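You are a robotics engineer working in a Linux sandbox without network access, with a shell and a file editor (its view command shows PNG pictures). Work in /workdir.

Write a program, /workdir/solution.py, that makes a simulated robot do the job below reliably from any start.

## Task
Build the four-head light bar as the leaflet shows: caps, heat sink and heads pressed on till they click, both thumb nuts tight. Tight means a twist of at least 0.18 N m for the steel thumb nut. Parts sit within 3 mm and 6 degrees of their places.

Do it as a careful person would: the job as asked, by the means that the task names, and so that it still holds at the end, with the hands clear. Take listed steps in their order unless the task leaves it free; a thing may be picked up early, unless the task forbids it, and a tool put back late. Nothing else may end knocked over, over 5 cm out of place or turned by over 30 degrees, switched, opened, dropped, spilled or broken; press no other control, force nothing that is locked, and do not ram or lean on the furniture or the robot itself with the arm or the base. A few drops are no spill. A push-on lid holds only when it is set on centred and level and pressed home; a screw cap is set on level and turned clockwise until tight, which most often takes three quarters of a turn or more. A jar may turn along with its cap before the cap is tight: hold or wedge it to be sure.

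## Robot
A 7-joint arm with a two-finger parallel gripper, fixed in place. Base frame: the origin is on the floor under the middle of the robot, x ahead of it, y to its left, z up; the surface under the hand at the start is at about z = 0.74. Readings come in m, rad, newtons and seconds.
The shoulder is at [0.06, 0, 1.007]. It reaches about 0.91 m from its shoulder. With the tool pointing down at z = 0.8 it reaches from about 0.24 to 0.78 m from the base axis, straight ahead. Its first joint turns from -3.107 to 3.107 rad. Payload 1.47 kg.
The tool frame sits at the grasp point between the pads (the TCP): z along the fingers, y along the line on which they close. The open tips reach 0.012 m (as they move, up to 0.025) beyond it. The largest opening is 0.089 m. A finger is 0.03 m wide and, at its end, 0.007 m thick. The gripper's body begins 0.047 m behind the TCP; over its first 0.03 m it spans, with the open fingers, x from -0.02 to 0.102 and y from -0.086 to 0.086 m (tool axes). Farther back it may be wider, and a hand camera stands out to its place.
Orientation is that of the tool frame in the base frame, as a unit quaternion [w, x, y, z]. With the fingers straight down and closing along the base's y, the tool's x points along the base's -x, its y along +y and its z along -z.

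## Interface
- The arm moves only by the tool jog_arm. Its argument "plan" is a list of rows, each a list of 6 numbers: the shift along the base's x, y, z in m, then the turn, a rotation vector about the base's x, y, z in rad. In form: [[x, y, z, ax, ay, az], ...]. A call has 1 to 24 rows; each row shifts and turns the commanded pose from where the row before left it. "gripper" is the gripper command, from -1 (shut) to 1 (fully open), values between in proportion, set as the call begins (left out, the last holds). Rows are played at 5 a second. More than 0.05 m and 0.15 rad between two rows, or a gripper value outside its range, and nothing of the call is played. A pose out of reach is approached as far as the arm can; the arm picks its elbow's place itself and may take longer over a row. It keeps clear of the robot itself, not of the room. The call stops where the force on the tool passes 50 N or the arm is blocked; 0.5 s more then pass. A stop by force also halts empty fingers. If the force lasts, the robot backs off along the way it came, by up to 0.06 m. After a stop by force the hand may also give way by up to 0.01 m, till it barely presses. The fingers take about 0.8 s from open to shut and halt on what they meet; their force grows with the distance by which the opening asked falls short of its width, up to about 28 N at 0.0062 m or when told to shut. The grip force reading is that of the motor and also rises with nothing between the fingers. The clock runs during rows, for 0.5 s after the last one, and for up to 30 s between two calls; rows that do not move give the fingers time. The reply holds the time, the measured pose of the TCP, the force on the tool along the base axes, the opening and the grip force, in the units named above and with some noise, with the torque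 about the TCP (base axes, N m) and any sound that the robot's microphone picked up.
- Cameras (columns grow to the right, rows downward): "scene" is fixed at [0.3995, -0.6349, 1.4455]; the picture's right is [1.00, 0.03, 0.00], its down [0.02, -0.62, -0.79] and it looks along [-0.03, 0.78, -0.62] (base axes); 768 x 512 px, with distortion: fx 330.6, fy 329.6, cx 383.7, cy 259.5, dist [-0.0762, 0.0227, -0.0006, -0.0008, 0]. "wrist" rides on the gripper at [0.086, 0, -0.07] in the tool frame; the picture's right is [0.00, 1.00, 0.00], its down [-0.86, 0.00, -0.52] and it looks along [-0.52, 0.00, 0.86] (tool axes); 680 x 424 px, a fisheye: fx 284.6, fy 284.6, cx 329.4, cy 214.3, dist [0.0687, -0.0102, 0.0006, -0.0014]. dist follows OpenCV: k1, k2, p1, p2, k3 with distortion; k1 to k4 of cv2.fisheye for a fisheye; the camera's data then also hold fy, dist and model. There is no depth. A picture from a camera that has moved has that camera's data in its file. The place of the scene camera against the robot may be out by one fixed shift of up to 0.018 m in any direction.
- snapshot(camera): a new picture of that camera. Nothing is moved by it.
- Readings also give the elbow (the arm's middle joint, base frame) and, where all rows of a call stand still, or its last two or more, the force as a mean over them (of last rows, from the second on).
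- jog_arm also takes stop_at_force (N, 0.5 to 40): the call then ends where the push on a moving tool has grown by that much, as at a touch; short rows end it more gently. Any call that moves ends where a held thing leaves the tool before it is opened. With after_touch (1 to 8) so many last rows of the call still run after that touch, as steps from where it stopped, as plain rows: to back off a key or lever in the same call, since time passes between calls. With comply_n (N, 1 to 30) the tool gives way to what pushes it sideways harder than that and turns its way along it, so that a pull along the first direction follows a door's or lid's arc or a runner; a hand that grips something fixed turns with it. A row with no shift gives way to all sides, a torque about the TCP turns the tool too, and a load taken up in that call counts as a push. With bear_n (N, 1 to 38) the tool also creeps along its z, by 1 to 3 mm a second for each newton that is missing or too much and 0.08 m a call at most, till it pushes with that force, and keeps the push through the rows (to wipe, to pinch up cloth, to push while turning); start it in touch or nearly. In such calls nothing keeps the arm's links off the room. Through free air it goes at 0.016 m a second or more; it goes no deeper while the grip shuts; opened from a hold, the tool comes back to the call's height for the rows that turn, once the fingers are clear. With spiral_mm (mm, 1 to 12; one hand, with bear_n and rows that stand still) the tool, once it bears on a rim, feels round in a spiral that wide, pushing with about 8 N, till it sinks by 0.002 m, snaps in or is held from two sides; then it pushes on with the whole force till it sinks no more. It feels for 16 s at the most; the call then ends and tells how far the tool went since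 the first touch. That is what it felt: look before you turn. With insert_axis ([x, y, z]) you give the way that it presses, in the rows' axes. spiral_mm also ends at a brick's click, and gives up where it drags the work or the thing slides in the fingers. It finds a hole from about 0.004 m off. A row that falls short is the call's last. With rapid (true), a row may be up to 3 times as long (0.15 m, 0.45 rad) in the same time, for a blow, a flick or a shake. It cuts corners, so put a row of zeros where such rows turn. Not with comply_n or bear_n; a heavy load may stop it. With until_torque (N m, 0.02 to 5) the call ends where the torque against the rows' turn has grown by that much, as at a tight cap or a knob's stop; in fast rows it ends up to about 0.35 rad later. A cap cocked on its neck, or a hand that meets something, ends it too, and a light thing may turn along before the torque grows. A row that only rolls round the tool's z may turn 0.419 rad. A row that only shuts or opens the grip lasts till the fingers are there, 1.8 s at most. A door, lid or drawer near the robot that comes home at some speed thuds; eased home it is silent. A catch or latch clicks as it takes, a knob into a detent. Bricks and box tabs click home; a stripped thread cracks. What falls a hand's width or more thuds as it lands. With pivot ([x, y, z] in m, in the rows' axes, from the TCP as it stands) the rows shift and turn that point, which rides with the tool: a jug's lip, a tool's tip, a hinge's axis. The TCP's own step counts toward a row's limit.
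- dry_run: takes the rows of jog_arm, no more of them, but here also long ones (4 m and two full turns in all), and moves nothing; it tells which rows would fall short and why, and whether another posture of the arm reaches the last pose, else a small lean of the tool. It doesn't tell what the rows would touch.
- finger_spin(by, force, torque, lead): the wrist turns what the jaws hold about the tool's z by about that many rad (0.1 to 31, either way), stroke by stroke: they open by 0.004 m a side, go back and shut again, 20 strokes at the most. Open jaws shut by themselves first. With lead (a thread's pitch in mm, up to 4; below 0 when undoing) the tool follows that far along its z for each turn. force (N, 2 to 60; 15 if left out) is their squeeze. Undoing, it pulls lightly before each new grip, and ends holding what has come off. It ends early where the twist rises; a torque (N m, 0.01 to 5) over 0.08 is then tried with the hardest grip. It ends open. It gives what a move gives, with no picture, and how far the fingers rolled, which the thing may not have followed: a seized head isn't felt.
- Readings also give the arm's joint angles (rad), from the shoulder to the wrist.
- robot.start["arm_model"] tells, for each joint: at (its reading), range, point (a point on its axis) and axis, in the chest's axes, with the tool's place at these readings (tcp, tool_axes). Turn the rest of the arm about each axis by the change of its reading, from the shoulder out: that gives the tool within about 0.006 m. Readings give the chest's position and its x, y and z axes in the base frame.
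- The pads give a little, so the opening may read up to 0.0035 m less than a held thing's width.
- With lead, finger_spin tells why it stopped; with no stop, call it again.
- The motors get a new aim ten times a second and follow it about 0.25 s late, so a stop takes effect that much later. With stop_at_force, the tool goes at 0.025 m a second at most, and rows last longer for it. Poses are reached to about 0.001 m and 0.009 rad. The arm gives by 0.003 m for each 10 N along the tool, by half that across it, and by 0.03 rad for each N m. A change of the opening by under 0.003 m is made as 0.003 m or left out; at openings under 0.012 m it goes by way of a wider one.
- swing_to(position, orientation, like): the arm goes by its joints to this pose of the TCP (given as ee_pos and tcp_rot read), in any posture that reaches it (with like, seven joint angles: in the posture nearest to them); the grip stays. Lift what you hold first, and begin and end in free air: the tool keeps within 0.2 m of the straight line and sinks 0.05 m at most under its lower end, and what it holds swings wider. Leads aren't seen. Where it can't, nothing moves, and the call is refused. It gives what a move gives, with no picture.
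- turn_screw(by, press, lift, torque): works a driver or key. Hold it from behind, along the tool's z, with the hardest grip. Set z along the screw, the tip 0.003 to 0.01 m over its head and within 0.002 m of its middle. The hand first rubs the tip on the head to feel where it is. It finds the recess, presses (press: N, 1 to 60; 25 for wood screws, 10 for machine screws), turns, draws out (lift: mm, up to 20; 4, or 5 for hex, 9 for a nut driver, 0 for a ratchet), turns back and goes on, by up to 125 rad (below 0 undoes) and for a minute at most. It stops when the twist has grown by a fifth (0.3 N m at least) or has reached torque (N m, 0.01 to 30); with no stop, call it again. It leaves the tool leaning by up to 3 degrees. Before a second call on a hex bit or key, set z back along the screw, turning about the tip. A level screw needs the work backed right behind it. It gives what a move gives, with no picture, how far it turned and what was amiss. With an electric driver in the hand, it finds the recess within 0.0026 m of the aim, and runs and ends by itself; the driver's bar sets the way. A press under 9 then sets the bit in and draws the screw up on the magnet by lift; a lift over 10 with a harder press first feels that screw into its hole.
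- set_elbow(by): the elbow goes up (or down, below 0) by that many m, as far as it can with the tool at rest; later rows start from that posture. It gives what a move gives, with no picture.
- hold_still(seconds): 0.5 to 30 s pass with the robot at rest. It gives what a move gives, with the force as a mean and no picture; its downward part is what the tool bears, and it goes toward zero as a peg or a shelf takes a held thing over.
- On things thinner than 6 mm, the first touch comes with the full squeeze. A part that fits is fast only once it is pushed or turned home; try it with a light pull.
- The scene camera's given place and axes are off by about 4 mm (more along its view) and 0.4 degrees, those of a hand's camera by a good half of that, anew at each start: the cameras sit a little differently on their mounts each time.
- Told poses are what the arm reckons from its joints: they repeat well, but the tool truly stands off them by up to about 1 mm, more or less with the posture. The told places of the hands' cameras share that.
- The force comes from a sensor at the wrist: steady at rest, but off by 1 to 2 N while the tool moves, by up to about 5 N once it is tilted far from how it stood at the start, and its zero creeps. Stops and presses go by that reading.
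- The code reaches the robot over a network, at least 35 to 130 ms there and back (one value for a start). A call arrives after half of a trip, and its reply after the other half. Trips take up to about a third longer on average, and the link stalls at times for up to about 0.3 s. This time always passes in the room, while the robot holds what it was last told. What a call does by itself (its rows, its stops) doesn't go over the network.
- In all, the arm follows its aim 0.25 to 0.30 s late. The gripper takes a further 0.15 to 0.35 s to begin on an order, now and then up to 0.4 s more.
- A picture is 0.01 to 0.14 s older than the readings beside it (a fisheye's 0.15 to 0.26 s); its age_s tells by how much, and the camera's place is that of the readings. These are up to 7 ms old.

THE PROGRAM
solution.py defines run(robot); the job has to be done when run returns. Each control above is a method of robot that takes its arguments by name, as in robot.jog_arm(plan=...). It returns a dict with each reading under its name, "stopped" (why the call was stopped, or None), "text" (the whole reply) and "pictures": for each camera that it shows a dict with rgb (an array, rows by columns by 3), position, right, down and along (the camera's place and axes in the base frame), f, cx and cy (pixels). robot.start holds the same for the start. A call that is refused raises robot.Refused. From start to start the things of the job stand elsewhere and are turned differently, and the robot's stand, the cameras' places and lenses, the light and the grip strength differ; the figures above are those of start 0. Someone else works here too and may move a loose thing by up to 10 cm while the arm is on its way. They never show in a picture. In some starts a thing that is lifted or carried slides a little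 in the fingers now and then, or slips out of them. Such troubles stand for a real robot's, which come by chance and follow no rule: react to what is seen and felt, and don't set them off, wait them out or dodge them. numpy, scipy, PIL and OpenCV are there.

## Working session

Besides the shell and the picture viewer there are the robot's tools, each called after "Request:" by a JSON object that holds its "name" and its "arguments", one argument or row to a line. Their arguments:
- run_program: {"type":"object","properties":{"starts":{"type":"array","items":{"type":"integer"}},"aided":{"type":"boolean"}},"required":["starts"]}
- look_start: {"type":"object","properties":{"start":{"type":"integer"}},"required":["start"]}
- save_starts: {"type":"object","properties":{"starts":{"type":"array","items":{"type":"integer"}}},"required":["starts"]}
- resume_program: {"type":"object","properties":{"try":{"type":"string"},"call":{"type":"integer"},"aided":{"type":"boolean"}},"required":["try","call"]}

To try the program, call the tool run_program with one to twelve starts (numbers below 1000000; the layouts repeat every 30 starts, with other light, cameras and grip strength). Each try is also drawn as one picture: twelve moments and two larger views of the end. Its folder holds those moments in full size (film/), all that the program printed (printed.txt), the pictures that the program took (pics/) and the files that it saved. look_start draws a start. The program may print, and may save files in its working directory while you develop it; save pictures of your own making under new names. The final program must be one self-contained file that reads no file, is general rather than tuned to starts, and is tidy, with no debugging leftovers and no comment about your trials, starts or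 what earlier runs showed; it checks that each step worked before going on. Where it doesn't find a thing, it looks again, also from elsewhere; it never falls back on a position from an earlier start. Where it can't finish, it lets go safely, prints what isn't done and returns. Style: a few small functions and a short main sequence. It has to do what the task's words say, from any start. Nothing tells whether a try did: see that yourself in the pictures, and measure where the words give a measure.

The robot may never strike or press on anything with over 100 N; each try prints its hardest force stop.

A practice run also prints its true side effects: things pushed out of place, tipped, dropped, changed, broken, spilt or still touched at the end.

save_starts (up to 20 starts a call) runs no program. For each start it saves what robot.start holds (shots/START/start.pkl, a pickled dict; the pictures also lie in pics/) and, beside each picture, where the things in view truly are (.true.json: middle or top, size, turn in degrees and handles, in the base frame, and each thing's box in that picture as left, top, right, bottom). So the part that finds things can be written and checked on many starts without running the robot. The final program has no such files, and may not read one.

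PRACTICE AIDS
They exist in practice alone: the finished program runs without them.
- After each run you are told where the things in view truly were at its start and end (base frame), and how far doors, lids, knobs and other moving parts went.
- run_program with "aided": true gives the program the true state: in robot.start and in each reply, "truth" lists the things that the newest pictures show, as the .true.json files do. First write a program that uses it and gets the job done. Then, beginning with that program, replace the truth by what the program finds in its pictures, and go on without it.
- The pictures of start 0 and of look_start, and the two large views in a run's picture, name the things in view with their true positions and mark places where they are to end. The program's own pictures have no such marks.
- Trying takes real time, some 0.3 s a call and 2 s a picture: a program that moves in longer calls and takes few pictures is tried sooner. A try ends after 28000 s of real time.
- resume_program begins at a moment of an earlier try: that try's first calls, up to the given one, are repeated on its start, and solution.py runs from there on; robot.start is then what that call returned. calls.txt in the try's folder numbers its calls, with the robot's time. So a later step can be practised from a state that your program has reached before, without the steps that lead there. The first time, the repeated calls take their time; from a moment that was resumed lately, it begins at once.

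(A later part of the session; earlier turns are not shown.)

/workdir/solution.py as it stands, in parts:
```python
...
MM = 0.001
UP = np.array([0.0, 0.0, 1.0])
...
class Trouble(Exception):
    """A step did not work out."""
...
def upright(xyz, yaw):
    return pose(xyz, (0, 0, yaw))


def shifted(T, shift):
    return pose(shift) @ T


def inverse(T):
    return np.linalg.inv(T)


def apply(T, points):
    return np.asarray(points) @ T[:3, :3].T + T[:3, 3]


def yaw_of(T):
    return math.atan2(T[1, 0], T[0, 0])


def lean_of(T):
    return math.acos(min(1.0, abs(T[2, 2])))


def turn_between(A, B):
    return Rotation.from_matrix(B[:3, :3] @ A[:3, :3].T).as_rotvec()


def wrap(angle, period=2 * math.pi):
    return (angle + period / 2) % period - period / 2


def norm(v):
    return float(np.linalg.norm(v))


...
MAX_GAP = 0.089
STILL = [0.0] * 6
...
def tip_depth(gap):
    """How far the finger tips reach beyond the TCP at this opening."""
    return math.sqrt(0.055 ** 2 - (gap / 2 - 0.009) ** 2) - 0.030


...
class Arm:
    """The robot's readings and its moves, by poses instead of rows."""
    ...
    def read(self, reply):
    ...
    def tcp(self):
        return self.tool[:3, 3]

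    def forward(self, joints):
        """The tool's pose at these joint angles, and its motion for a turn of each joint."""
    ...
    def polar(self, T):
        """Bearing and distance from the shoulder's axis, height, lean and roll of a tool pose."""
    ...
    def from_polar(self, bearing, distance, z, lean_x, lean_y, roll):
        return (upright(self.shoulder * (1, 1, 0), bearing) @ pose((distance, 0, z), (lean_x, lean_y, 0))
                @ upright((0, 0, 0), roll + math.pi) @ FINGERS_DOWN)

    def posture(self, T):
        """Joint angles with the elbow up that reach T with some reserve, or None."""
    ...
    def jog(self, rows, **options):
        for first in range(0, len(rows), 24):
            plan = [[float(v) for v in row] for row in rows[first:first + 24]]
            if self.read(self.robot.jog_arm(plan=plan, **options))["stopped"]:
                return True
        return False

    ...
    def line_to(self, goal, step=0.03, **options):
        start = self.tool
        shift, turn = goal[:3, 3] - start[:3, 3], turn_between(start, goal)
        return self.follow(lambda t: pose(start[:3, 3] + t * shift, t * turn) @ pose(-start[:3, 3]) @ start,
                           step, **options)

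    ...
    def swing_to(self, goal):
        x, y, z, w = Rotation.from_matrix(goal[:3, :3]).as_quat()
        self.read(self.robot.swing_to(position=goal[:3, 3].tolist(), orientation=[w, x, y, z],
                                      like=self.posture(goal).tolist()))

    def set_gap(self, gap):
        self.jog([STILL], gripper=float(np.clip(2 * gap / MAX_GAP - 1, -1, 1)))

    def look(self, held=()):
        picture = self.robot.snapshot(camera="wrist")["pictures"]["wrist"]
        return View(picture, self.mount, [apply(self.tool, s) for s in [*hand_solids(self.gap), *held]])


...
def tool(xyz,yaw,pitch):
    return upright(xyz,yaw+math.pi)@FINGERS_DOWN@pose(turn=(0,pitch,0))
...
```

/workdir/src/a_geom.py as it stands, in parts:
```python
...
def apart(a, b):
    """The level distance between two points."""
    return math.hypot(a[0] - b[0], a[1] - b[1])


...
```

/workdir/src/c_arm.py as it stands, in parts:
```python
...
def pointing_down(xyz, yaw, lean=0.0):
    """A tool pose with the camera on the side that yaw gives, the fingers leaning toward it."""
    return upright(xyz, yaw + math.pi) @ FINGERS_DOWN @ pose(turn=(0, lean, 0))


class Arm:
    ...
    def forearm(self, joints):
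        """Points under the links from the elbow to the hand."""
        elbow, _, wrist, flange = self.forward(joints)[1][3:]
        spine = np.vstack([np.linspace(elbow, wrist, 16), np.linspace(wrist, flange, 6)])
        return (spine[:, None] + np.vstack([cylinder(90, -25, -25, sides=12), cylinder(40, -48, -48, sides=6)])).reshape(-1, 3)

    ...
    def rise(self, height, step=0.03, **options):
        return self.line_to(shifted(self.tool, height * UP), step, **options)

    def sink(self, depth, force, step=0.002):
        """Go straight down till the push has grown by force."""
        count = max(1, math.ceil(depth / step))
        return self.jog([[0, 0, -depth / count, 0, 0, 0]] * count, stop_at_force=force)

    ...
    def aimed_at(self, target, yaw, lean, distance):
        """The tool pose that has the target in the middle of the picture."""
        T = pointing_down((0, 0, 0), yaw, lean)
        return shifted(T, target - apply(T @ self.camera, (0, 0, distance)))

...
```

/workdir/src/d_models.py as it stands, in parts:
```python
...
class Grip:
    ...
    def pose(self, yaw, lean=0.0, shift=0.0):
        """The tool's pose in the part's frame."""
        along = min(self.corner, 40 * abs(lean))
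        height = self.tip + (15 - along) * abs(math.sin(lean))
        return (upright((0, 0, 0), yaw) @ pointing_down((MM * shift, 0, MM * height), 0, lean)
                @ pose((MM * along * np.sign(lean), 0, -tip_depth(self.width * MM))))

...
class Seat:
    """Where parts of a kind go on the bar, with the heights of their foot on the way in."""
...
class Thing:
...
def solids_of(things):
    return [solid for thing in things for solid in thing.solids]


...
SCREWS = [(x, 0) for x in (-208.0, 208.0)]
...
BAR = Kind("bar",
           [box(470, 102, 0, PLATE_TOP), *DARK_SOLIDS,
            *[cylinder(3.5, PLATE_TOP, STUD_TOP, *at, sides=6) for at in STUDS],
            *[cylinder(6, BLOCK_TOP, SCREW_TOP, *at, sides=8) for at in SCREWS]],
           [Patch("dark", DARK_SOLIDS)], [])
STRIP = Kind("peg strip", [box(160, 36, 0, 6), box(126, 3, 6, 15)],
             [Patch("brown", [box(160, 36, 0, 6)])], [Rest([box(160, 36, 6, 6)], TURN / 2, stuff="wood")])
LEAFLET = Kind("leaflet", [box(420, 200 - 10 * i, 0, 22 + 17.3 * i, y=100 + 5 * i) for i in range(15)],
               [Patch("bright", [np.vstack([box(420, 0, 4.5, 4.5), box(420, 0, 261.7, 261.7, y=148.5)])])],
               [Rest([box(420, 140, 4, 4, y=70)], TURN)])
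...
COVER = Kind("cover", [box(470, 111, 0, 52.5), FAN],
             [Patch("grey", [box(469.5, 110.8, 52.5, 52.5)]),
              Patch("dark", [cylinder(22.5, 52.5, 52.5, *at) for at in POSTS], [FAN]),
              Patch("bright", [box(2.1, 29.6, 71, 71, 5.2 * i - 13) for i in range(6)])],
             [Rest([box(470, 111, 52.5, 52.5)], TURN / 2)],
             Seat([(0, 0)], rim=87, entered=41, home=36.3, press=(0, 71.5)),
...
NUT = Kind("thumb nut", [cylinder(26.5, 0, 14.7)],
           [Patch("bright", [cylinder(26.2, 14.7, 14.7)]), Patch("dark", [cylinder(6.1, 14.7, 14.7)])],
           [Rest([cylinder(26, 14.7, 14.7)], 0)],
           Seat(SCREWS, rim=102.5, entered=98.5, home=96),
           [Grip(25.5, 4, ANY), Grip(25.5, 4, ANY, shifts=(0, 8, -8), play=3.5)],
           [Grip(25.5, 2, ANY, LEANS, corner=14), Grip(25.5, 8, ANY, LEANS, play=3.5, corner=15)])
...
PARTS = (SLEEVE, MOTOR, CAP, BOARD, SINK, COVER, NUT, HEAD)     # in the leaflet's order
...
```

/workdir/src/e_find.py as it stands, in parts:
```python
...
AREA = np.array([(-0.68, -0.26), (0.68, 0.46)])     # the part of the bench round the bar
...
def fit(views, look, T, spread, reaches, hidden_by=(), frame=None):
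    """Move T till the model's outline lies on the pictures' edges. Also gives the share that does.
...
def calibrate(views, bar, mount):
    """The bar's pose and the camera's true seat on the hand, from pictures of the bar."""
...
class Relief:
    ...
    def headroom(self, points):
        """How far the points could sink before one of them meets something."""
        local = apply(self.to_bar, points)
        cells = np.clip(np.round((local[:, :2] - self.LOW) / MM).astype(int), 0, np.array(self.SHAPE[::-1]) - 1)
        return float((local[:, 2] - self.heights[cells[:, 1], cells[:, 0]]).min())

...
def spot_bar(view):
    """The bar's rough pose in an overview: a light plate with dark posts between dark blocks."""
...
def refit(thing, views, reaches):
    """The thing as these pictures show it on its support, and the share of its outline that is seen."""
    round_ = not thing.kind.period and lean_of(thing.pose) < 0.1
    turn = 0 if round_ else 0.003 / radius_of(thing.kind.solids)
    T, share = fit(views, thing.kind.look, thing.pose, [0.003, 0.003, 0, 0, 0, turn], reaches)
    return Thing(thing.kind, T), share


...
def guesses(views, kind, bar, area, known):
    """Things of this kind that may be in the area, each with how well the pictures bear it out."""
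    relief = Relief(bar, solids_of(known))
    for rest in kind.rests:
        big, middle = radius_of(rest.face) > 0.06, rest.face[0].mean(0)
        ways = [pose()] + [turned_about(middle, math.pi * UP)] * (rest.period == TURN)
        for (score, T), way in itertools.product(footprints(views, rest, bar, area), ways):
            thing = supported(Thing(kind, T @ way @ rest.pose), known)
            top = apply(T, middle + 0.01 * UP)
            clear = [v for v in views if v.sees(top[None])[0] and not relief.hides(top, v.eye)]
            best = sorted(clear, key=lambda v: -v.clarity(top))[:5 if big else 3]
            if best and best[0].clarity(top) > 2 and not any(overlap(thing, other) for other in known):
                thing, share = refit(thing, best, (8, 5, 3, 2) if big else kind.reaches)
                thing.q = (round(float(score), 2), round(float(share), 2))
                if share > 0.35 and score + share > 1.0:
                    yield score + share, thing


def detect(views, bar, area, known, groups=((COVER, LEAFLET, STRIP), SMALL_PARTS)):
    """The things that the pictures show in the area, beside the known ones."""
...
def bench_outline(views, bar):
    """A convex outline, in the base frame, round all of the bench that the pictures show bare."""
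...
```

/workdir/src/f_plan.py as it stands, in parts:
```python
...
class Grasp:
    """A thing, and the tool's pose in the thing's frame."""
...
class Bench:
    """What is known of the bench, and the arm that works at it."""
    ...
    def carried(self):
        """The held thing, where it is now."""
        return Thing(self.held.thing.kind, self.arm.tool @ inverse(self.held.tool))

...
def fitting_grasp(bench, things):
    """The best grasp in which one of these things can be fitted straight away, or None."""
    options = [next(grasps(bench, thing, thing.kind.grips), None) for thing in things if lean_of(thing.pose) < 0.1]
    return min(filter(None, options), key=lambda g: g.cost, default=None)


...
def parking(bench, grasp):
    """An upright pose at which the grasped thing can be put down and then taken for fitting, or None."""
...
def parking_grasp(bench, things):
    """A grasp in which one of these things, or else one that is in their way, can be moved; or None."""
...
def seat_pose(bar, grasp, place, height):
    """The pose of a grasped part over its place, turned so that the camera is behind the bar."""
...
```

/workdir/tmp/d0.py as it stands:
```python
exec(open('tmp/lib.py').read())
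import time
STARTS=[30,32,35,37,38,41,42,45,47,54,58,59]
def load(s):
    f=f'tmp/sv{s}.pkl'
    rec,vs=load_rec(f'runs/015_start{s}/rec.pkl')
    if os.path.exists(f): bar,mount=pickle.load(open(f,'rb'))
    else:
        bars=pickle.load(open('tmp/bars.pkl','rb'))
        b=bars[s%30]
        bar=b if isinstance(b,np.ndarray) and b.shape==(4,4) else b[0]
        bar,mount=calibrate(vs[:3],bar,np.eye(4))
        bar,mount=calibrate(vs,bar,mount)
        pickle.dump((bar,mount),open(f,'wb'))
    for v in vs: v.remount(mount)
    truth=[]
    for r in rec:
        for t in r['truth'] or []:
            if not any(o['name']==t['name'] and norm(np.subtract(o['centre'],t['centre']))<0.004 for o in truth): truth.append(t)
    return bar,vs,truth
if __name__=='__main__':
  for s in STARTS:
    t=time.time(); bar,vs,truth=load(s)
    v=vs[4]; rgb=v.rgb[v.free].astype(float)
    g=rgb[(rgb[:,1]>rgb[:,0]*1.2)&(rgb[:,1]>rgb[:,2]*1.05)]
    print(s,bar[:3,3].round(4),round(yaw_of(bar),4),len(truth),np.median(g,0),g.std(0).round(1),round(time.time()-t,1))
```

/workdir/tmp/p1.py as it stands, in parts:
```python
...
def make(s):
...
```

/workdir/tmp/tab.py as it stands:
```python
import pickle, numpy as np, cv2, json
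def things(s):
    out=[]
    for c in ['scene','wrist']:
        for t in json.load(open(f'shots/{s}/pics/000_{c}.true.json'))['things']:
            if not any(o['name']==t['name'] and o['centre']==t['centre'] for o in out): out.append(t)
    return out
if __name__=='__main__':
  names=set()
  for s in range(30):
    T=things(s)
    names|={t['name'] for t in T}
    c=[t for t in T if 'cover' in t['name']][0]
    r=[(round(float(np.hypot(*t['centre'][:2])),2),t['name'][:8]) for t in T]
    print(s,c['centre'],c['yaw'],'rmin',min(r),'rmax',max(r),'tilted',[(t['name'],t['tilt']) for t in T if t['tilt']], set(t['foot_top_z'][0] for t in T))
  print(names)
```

```bash
cd /workdir; cat > src/g_work.py <<'EOF'
# ---------------------------------------------------------------- getting about

def above_all(bench, T):
    """T, raised till the hand and what it holds are over everything but the leaflet."""
    return shifted(T, max(0.0, bench.ceiling - apply(T, bench.body())[:, 2].min()) * UP)


def swing_room(bench, goal):
    """The least headroom of the hand and what it holds on a swing to the goal."""
    arm, relief, body = bench.arm, bench.relief(0.015), bench.body()
    end = arm.posture(goal)
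    if end is None:
        raise Trouble("a place is out of reach")
    return min(relief.headroom(apply(arm.forward(joints)[0], body)) for joints in np.linspace(arm.joints, end, 25)[2:-2])


def lift_clear(bench):
    height = above_all(bench, bench.arm.tool)[2, 3] - bench.arm.tcp[2]
    if height > 0.003:
        bench.arm.rise(height)
    check_grip(bench)


def travel(bench, goal):
    """Go to the place over the goal, by way of two nearer and higher ones if something is between."""
    arm = bench.arm
    lift_clear(bench)
    over = above_all(bench, goal)
    if swing_room(bench, over) < 0.008:
        note("detour", swing_room(bench, over))  #DEV
        for bearing, distance, z, lean_x, lean_y, roll in [arm.polar(arm.tool), arm.polar(over)]:
            arm.swing_to(arm.from_polar(bearing, min(distance, 0.5), z + 0.05, lean_x, lean_y, roll))
    arm.swing_to(over)
    check_grip(bench)


def descend(arm, goal):
    """Go down to the goal, feeling for anything in the way."""
    if arm.line_to(goal, 0.01, stop_at_force=5) and arm.tcp[2] - goal[2, 3] > 0.0025:
        raise Trouble("something is in the hand's way")


def aim(arm, goal):
    """Go to a goal that is close by, as exactly as the arm can."""
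    arm.line_to(goal, 0.01)
    for _ in range(2):
        if apart(arm.tcp, goal[:3, 3]) > 0.0004:
            arm.jog([0.6 * np.r_[goal[:3, 3] - arm.tcp, turn_between(arm.tool, goal)]])


# ---------------------------------------------------------------- looking round

def locate_bar(arm, view):
    """The bar's pose, and close pictures of it that also show how the camera sits on the hand."""
    bar, share = spot_bar(view)
    for bearing in (0, 0.6, -0.6, 1.2, -1.2):
        if share < 0.5:
            arm.swing_to(arm.from_polar(bearing, 0.5, 1.2, 0, -0.5))
            bar, share = spot_bar(arm.look(MAX_GAP))
    if share < 0.5:
        raise Trouble("the bar is not to be seen")
    views = []
    for quarter in (0, 2, 1):
        arm.swing_to(arm.aimed_at(apply(bar, 0.06 * UP), yaw_of(bar) + quarter * TURN / 4, 0, 0.22))
        views.append(arm.look())
    bar, arm.mount = calibrate(views, bar, arm.mount)
    return bar, views


def viewpoint(arm, spot):
    """A tool pose within reach from which the camera looks down on a spot of the bench."""
    bearing, distance = arm.polar(pose(spot))[:2]
    bearing, distance, *rest = arm.polar(arm.aimed_at(spot, bearing, np.clip(1.5 * (distance - 0.35), 0.1, 0.5), 0.33))
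    return arm.from_polar(bearing, np.clip(distance, 0.32, 0.76), *rest)


def tour(bench):
    """Pictures of the whole bench, each time from slightly different places."""
    offset = (0, 0.05, -0.05)[bench.surveys % 3]
    bench.surveys += 1
    views = []
    for y, way in ((-0.13, 1), (0.17, -1)):
        for x in way * np.linspace(-0.46, 0.46, 5):
            travel(bench, viewpoint(bench.arm, apply(bench.bar, (x + way * offset, y, 0))))
            views.append(bench.arm.look(MAX_GAP))
    return views


def take_stock(bench, views):
    """Find all loose things anew."""
    leaflets = [thing for thing in bench.loose if thing.kind is LEAFLET]
    bench.loose = detect(views, bench.bar, AREA, bench.fitted + leaflets) + leaflets
    bench.outline = bench_outline(views, bench.bar)
    note("stock", stock(bench))  #DEV


def follow_bar(bench, view):
    """Correct the poses of the bar and of all that is on it by what the picture shows of them."""
    cover = next((i for i, thing in enumerate(bench.fitted) if thing.kind is COVER), 0)
    landmark, on_top = bench.fitted[cover], bench.fitted[cover + 1:] + [bench.carried]
    T, share = fit([view], landmark.kind.look, landmark.pose, [0.0015, 0.0015, 0, 0, 0, 0.003], (3, 2), solids_of(on_top))
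    note("bar", (inverse(landmark.pose) @ T)[:3, 3] / MM, wrap(yaw_of(T) - yaw_of(landmark.pose)) * 1e3, share)  #DEV
    if share > 0.45:
        change = T @ inverse(landmark.pose)
        for thing in bench.fitted:
            thing.pose = change @ thing.pose


# ---------------------------------------------------------------- handling

def check_grip(bench):
    if bench.held and bench.arm.gap < (bench.held.grip.width - 4.5) * MM:
        name, bench.held = bench.held.thing.kind.name, None
        raise Trouble(f"the {name} slipped out")


def take(bench, grasp):
    """Look at a thing from over it, go down and close the fingers on it."""
    arm, thing, grip = bench.arm, grasp.thing, grasp.grip
    note("take", thing.kind.name, rel(bench, thing.pose), "w", grip.width, "play", grip.play, "lean", lean_of(grasp.pose), "skew", grasp.skew, "cost", grasp.cost)  #DEV
    travel(bench, grasp.pose)
    seen, share = refit(thing, [arm.look(MAX_GAP)], thing.kind.reaches)
    note("hover", (seen.middle - thing.middle) / MM, wrap(yaw_of(seen.pose) - yaw_of(thing.pose)), share)  #DEV
    if share < 0.35:
        raise Trouble(f"the {thing.kind.name} is no longer where it was")
    thing.pose = seen.pose
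    bench.failed.append(grasp.pose)
    arm.set_gap(min(grip.open_gap, MAX_GAP))
    arm.line_to(above_all(bench, grasp.pose))
    descend(arm, grasp.pose)
    seen, share = refit(thing, [arm.look()], (4, 2, 2))
    note("close", arm.tool[:3, :3].T @ (seen.middle - thing.middle) / MM, wrap(yaw_of(seen.pose) - yaw_of(thing.pose)), share)  #DEV
    if share > 0.45:
        thing.pose = seen.pose
    arm.set_gap(0)
    if not -4.5 < arm.gap / MM - grip.width < 2.5:
        arm.set_gap(min(grip.open_gap, MAX_GAP))
        raise Trouble(f"the fingers didn't get hold of the {thing.kind.name}")
    off = apply(inverse(grasp.pose), arm.tcp) * (1, 0, 1)
    note("gripped", arm.gap / MM, apply(inverse(grasp.pose), arm.tcp) / MM)  #DEV
    bench.held = Grasp(thing, grip, grasp.tool @ pose(off))
    bench.loose.remove(thing)
    bench.failed.pop()


def follow_held(bench, view):
    """Correct the held thing's place in the fingers if the picture shows that it has slid."""
    arm, thing = bench.arm, bench.carried
    T, share = fit([view], thing.kind.look, thing.pose, [0.003, 0, 0.003, 0, 0.03, 0], (5, 3, 2), frame=arm.tool)
    slide = arm.tool[:3, :3].T @ (T - thing.pose)[:3, 3]
    note("in hand", slide / MM, (arm.tool[:3, :3].T @ turn_between(thing.pose, T))[1], share)  #DEV
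    if share > 0.45 and norm(slide) > 0.003:
        bench.held.tool = inverse(T) @ arm.tool


def let_go(bench):
    """Open the fingers a little. Gives the thing that they held."""
    thing, grip = bench.carried, bench.held.grip
    bench.arm.set_gap((grip.width + 8) * MM)
    bench.held = None
    return thing


def put_down(bench):
    """Set the held thing down on a free part of the bench."""
    arm = bench.arm
    T = parking(bench, bench.held)
    if T is None:
        raise Trouble("there is no room to put a part down")
    note("park", rel(bench, T))  #DEV
    travel(bench, T @ bench.held.tool)
    descend(arm, shifted(T, 0.008 * UP) @ bench.held.tool)
    arm.sink(0.014, 4)
    note("parked at", rel(bench, bench.carried.pose))  #DEV
    thing = let_go(bench)
    bench.loose.append(Thing(thing.kind, upright((*thing.pose[:2, 3], T[2, 3]), yaw_of(thing.pose))))


def fetch(bench, kind):
    """Take a part of this kind so that it can be fitted, after moving it or its neighbours if need be."""
    for _ in range(6):
        things = [thing for thing in bench.loose if thing.kind is kind]
        if not things:
            raise Trouble(f"no {kind.name} is to be seen")
        grasp = fitting_grasp(bench, things)
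        if grasp:
            return take(bench, grasp)
        grasp = parking_grasp(bench, things)
        if not grasp:
            break
        take(bench, grasp)
        put_down(bench)
    raise Trouble(f"the hand can't get at the {kind.name}")


# ---------------------------------------------------------------- fitting

def height_of(bench, T):
    return (T[2, 3] - bench.bar[2, 3]) / MM


def insert(bench, place):
    """Lower the held part into its guides, feeling round for them if it lands on their rim."""
    arm, kind = bench.arm, bench.held.thing.kind
    seat = kind.seat

    def over(clearance, twist=0.0):
        return seat_pose(bench.bar, bench.held, place, seat.rim + clearance) @ upright((0, 0, 0), twist) @ bench.held.tool

    def foot():
        return height_of(bench, bench.carried.pose)

    travel(bench, over(12))
    descend(arm, over(12))
    view = arm.look()
    follow_held(bench, view)
    follow_bar(bench, view)
    for twist in (0, 0.015, -0.015):
        aim(arm, over(2.5, twist))
        note("aimed", rel(bench, bench.carried.pose, place))  #DEV
        arm.sink((foot() - seat.home + 3) * MM, 5)
        note("sunk", rel(bench, bench.carried.pose, place))  #DEV
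        if foot() > seat.entered:
            arm.jog([STILL] * 3, bear_n=6, spiral_mm=4)
            note("spiral", rel(bench, bench.carried.pose, place))  #DEV
        check_grip(bench)
        if foot() < seat.entered:
            if seat.clicks or foot() > seat.home + 1.5:
                arm.sink((foot() - seat.home + 8) * MM, 19 if seat.clicks else 10, step=0.001)
                note("pushed", rel(bench, bench.carried.pose, place))  #DEV
            return
        arm.rise(max(0.003, (seat.rim + 3 - foot()) * MM), step=0.01)
    raise Trouble(f"the {kind.name} doesn't go into its place")


def tighten(bench):
    """Screw the nut down till it is tight."""
    arm = bench.arm
    for _ in range(4):
        reply = arm.read(arm.robot.finger_spin(by=24, force=15, torque=0.3, lead=1))
        if "torque asked for" in (reply["stopped"] or ""):
            return
    raise Trouble("the thumb nut doesn't get tight")


def press_on(bench, thing, force):
    """Press on a fitted part with the finger tips. Gives how far, in mm, it then stands proud."""
    arm, (gap, top) = bench.arm, thing.kind.seat.press
    goal = pointing_down(apply(thing.pose, (top * MM + tip_depth(gap * MM)) * UP), yaw_of(bench.bar) + TURN / 4)
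    arm.rise(goal[2, 3] + 0.014 - arm.tcp[2], step=0.015)
    arm.set_gap(gap * MM)
    arm.line_to(shifted(goal, 0.012 * UP), 0.02)
    arm.sink(0.016 + force * 0.0003, force)
    return (arm.tcp[2] - goal[2, 3]) / MM


def install(bench, kind, place):
    """Fetch a part, fit it and check that it is home."""
    arm, seat = bench.arm, kind.seat
    fetch(bench, kind)
    clicks = arm.clicks
    insert(bench, place)
    thing = Thing(kind, seat_pose(bench.bar, bench.held, place, seat.home))
    if kind is NUT:
        tighten(bench)
        thing.pose = shifted(thing.pose, -0.0063 * UP)
    let_go(bench)
    proud = press_on(bench, thing, 32 if seat.clicks and arm.clicks == clicks else 4)
    note("proud", kind.name, proud, "clicks", arm.clicks - clicks)  #DEV
    bench.fitted.append(thing)


def recover(bench):
    """Get an empty hand clear of the work, and look at the bench anew."""
    if bench.held:
        put_down(bench)
    take_stock(bench, tour(bench))


def persist(bench, kind, place):
    for _ in range(5):
        try:
            return install(bench, kind, place)
        except Trouble as trouble:
            print(f"Trying again: {trouble}.")
            note("TROUBLE", trouble)  #DEV
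            recover(bench)
    raise Trouble(f"a {kind.name} could not be fitted")


def steps_left(bench):
    steps = [(kind, place) for kind in PARTS for place in kind.seat.places]
    return steps[len(bench.fitted) - 1:]


def prepare(robot):
    arm = Arm(robot)
    bar, views = locate_bar(arm, arm.view(robot.start))
    bench = Bench(arm, [Thing(BAR, bar)])
    views += tour(bench)
    bench.fitted[0].pose, arm.mount = calibrate(views, bar, arm.mount)
    take_stock(bench, views)
    return bench


def run(robot):
    bench = prepare(robot)
    try:
        for kind, place in steps_left(bench):
            checkpoint(bench)  #DEV
            persist(bench, kind, place)
        print("The light bar is built.")
    except Trouble as trouble:
        print(f"Stopped: {trouble}. Not fitted:", ", ".join(kind.name for kind, _ in steps_left(bench)))
    lift_clear(bench)
    bench.arm.rise(0.04)
EOF
python - <<'EOF'
import re
p='/workdir/src/d_models.py'; s=open(p).read()
s=s.replace("Seat(SCREWS, rim=102.5, entered=98.5, home=96),","Seat(SCREWS, rim=102.5, entered=98.5, home=96, press=(0, 14.7)),")
open(p,'w').write(s)
p='/workdir/src/e_find.py'; s=open(p).read()
s=s.replace("thing.q = (round(float(score), 2), round(float(share), 2))\n","thing.q = (round(float(score), 2), round(float(share), 2))  #DEV\n")
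open(p,'w').write(s)
EOF
cat > tmp/dev.py <<'EOF'


# ================================================================ dev logging
import pickle, time, os, traceback
np.set_printoptions(suppress=True, linewidth=200)
DEV = dict(call=0, t=0.0, t0=time.time(), shots=[], bench=None, arm=None)
KINDS = {k.name: k for k in (*PARTS, BAR, STRIP, LEAFLET)}
def _fmt(a):
    if isinstance(a, np.ndarray): return str(a.round(2).tolist())
    if isinstance(a, (float, np.floating)): return f"{a:.3g}"
    return str(a)
def note(*a):
    with open('log.txt', 'a') as f: f.write(f"#{DEV['call']} {DEV['t']:.0f}s/{time.time()-DEV['t0']:.0f} " + ' '.join(map(_fmt, a)) + '\n')
def rel(bench, T, place=(0, 0)):
    R = inverse(bench.bar) @ T
    return np.r_[R[:3, 3] / MM - (*place, 0), yaw_of(R), lean_of(R)]
def stock(bench):
    DEV['bench'] = bench
    return '; '.join(f"{t.kind.name} {np.round(apply(inverse(bench.bar), t.middle)[:2] / MM).astype(int).tolist()}{'L' if lean_of(t.pose) > 1 else ''} {getattr(t, 'q', '')}" for t in bench.loose)
def freeze(bench):
    return dict(fitted=[(t.kind.name, t.pose) for t in bench.fitted], loose=[(t.kind.name, t.pose) for t in bench.loose], outline=bench.outline,
                mount=bench.arm.mount, surveys=bench.surveys, held=bench.held and (bench.held.thing.kind.name, bench.held.tool))
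def checkpoint(bench):
    DEV['bench'] = bench
    pickle.dump(freeze(bench), open(f"state_{DEV['call']}.pkl", 'wb'))
    note('=== checkpoint', len(bench.fitted) - 1)
def thaw(robot, path):
    st = pickle.load(open(path, 'rb')); arm = Arm(robot); arm.mount = st['mount']; arm.jog([STILL])
    return Bench(arm, [Thing(KINDS[n], T) for n, T in st['fitted']], [Thing(KINDS[n], T) for n, T in st['loose']], outline=st['outline'], surveys=st['surveys'])
_KNOWN = {'stopped', 'text', 'time_s', 'ee_pos', 'tcp_rot', 'force', 'moment', 'finger_gap', 'grasp_force', 'joint angles', 'elbow', 'chest position', 'chest axes', 'pictures', 'truth', 'mean force', "joints allow a turn about the tool's z of"}
class Spy:
    def __init__(s, robot):
        s._r = robot; s.start = robot.start; s.Refused = robot.Refused
        pickle.dump({k: v for k, v in robot.start.items()}, open('start.pkl', 'wb'))
    def __getattr__(s, name):
        def call(**kw):
            try: r = getattr(s._r, name)(**kw)
            except s.Refused as e:
                DEV['call'] += 1; note('REFUSED', name, e); raise
            DEV['call'] += 1; DEV['t'] = r.get('time_s', DEV['t'])
            extra = {k: v for k, v in r.items() if k not in _KNOWN and not k.startswith('stopped in')}
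            stop = (r.get('stopped') or '').split(';')[0].replace('the force on the tool changed by as much as was asked', 'touch')
            opts = {k: (round(v, 2) if isinstance(v, float) else v) for k, v in kw.items() if k not in ('plan', 'position', 'orientation', 'like', 'camera')}
            with open('calls.log', 'a') as f:
                f.write(f"#{DEV['call']} {DEV['t']} {name} {len(kw.get('plan', ''))} {np.sum(kw.get('plan', [[0]]), 0).round(4).tolist()} {opts} -> {r.get('ee_pos')} F{r.get('force')} M{r.get('moment')} g{r.get('finger_gap')} J{r.get('joint angles')} {stop} {extra}\n")
            if 'heard' in extra or name == 'finger_spin' or (stop and 'touch' not in stop): note('  >', name, stop, extra)
            if name == 'snapshot':
                arm, bench = DEV['arm'], DEV['bench']
                DEV['shots'].append(dict(call=DEV['call'], tool=arm.tool, gap=arm.gap, mount=arm.mount, state=bench and freeze(bench), truth=r.get('truth'),
                                         pic={k: v for k, v in r['pictures']['wrist'].items() if k != 'rgb'}))
                pickle.dump(DEV['shots'], open('shots.pkl', 'wb'))
            return r
        return call
_arm_init = Arm.__init__
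def _init(self, robot):
    DEV['arm'] = self; _arm_init(self, robot)
Arm.__init__ = _init
_run = run
def run(robot):
    global prepare
    if globals().get('RESUME'):
        DEV['call'] = int(RESUME.split('_')[-1][:-4]); prepare = lambda r: thaw(r, RESUME)
    try: _run(Spy(robot))
    except Exception:
        note(traceback.format_exc()); raise
    note('END')
EOF
cat > tmp/build.sh <<'EOF'
#!/bin/bash
# build.sh dev [resume_state] | build.sh final
cd /workdir
if [ "$1" = final ]; then cat src/[a-y]_*.py | grep -v '#DEV$' > solution.py
else cat src/[a-y]_*.py tmp/dev.py > solution.py; [ -n "$2" ] && echo "RESUME='$2'" >> solution.py; fi
python -c "import ast;ast.parse(open('/workdir/solution.py').read())"
EOF
cat > tmp/p3.py <<'EOF'
# offline: kinematic dry run of travel for all layouts
src=open('tmp/p1.py').read().split("for s in eval")[0]; exec(src)
def note(*a): notes.append(a)
def checkpoint(b): pass
def sim_arm(b):
    arm=b.arm
    def setp(T):
        j=arm.posture(T)
        if j is None: log.append(f'NOPOSTURE {arm.polar(T).round(2)}'); return
        arm.tool,arm.joints=T,j
    def swing(T):
        j=arm.posture(T)
        if j is None: log.append(f'NOPOSTURE {arm.polar(T).round(2)}'); return
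        rel,body=b.relief(0.004),b.body()
        room=min(rel.headroom(apply(arm.forward(q)[0],body)) for q in np.linspace(arm.joints,j,40))
        fa=min(rel.headroom(arm.forearm(q)) for q in np.linspace(arm.joints,j,20))
        rooms.append(room)
        if room<0.008 or fa<0.005: log.append(f'room {room:.3f} {fa:.3f}')
        setp(T)
    arm.swing_to=swing; arm.line_to=lambda T,*a,**k:setp(T); arm.look=lambda *a:None
    return setp
for s in eval(sys.argv[1]):
    b=make(s); log=[]; notes=[]; rooms=[]; setp=sim_arm(b); arm=b.arm; arm.gap=0.089
    try:
      for q in (0,2,1): arm.swing_to(arm.aimed_at(apply(b.bar,0.06*UP),yaw_of(b.bar)+q*TURN/4,0,0.22))
      for _ in range(3): tour(b)
      for kind in PARTS:
        for place in kind.seat.places:
            for _ in range(6):
                mine=[t for t in b.loose if t.kind is kind]
                if not mine: g=None; break
                g=fitting_grasp(b,mine)
                if g: break
                p=parking_grasp(b,mine)
                if not p: break
                travel(b,p.pose); setp(p.pose); b.loose.remove(p.thing); b.held=p
                T=parking(b,p); travel(b,T@p.tool); setp(T@p.tool); b.held=None; b.loose.append(Thing(p.thing.kind,T))
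            if not g: continue
            travel(b,g.pose); setp(g.pose); b.loose.remove(g.thing); b.held=g
            T=seat_pose(b.bar,g,place,kind.seat.home); travel(b,T@g.tool); setp(T@g.tool); b.held=None; b.fitted.append(Thing(kind,T))
      tour(b)
    except Trouble as e: log.append(str(e))
    print(s,len(b.fitted)-1,'detours',len(notes),'min room %.3f'%min(rooms),log,flush=True)
EOF
(python tmp/p3.py "range(0,30,2)" > tmp/o1.txt 2>&1 &); timeout 560 python tmp/p3.py "range(1,30,2)" > tmp/o2.txt 2>&1; cat tmp/o1.txt tmp/o2.txt | cut -c1-400
```

```text
0 16 detours 0 min room 0.018 []
2 15 detours 0 min room 0.021 []
4 15 detours 0 min room 0.022 []
6 16 detours 0 min room 0.021 []
8 15 detours 0 min room 0.022 []
10 16 detours 0 min room 0.021 []
12 16 detours 0 min room 0.022 []
14 16 detours 0 min room 0.022 []
16 16 detours 0 min room 0.022 []
18 16 detours 0 min room 0.018 []
20 16 detours 0 min room 0.022 []
22 16 detours 0 min room 0.021 []
24 16 detours 0 min room 0.021 []
26 16 detours 0 min room 0.021 []
28 16 detours 0 min room 0.022 []
1 16 detours 0 min room 0.022 []
3 16 detours 0 min room 0.021 []
5 16 detours 0 min room 0.019 []
7 16 detours 0 min room 0.021 []
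9 16 detours 0 min room 0.021 []
11 16 detours 0 min room 0.019 []
13 16 detours 0 min room 0.021 []
15 16 detours 1 min room 0.021 []
17 16 detours 0 min room 0.022 []
19 16 detours 0 min room 0.022 []
21 16 detours 0 min room 0.022 []
23 16 detours 0 min room 0.022 []
25 16 detours 0 min room 0.021 []
27 16 detours 0 min room 0.022 []
29 16 detours 0 min room 0.021 []
```

```bash
cd /workdir; sed -i 's/\* UP), yaw_of(bench.bar) + TURN \/ 4)$/* UP), yaw_of(arm.tool))/' src/g_work.py; grep -n "goal = pointing_down" src/g_work.py; bash tmp/build.sh dev
```

```text
249:    goal = pointing_down(apply(thing.pose, (top * MM + tip_depth(gap * MM)) * UP), yaw_of(arm.tool))
```

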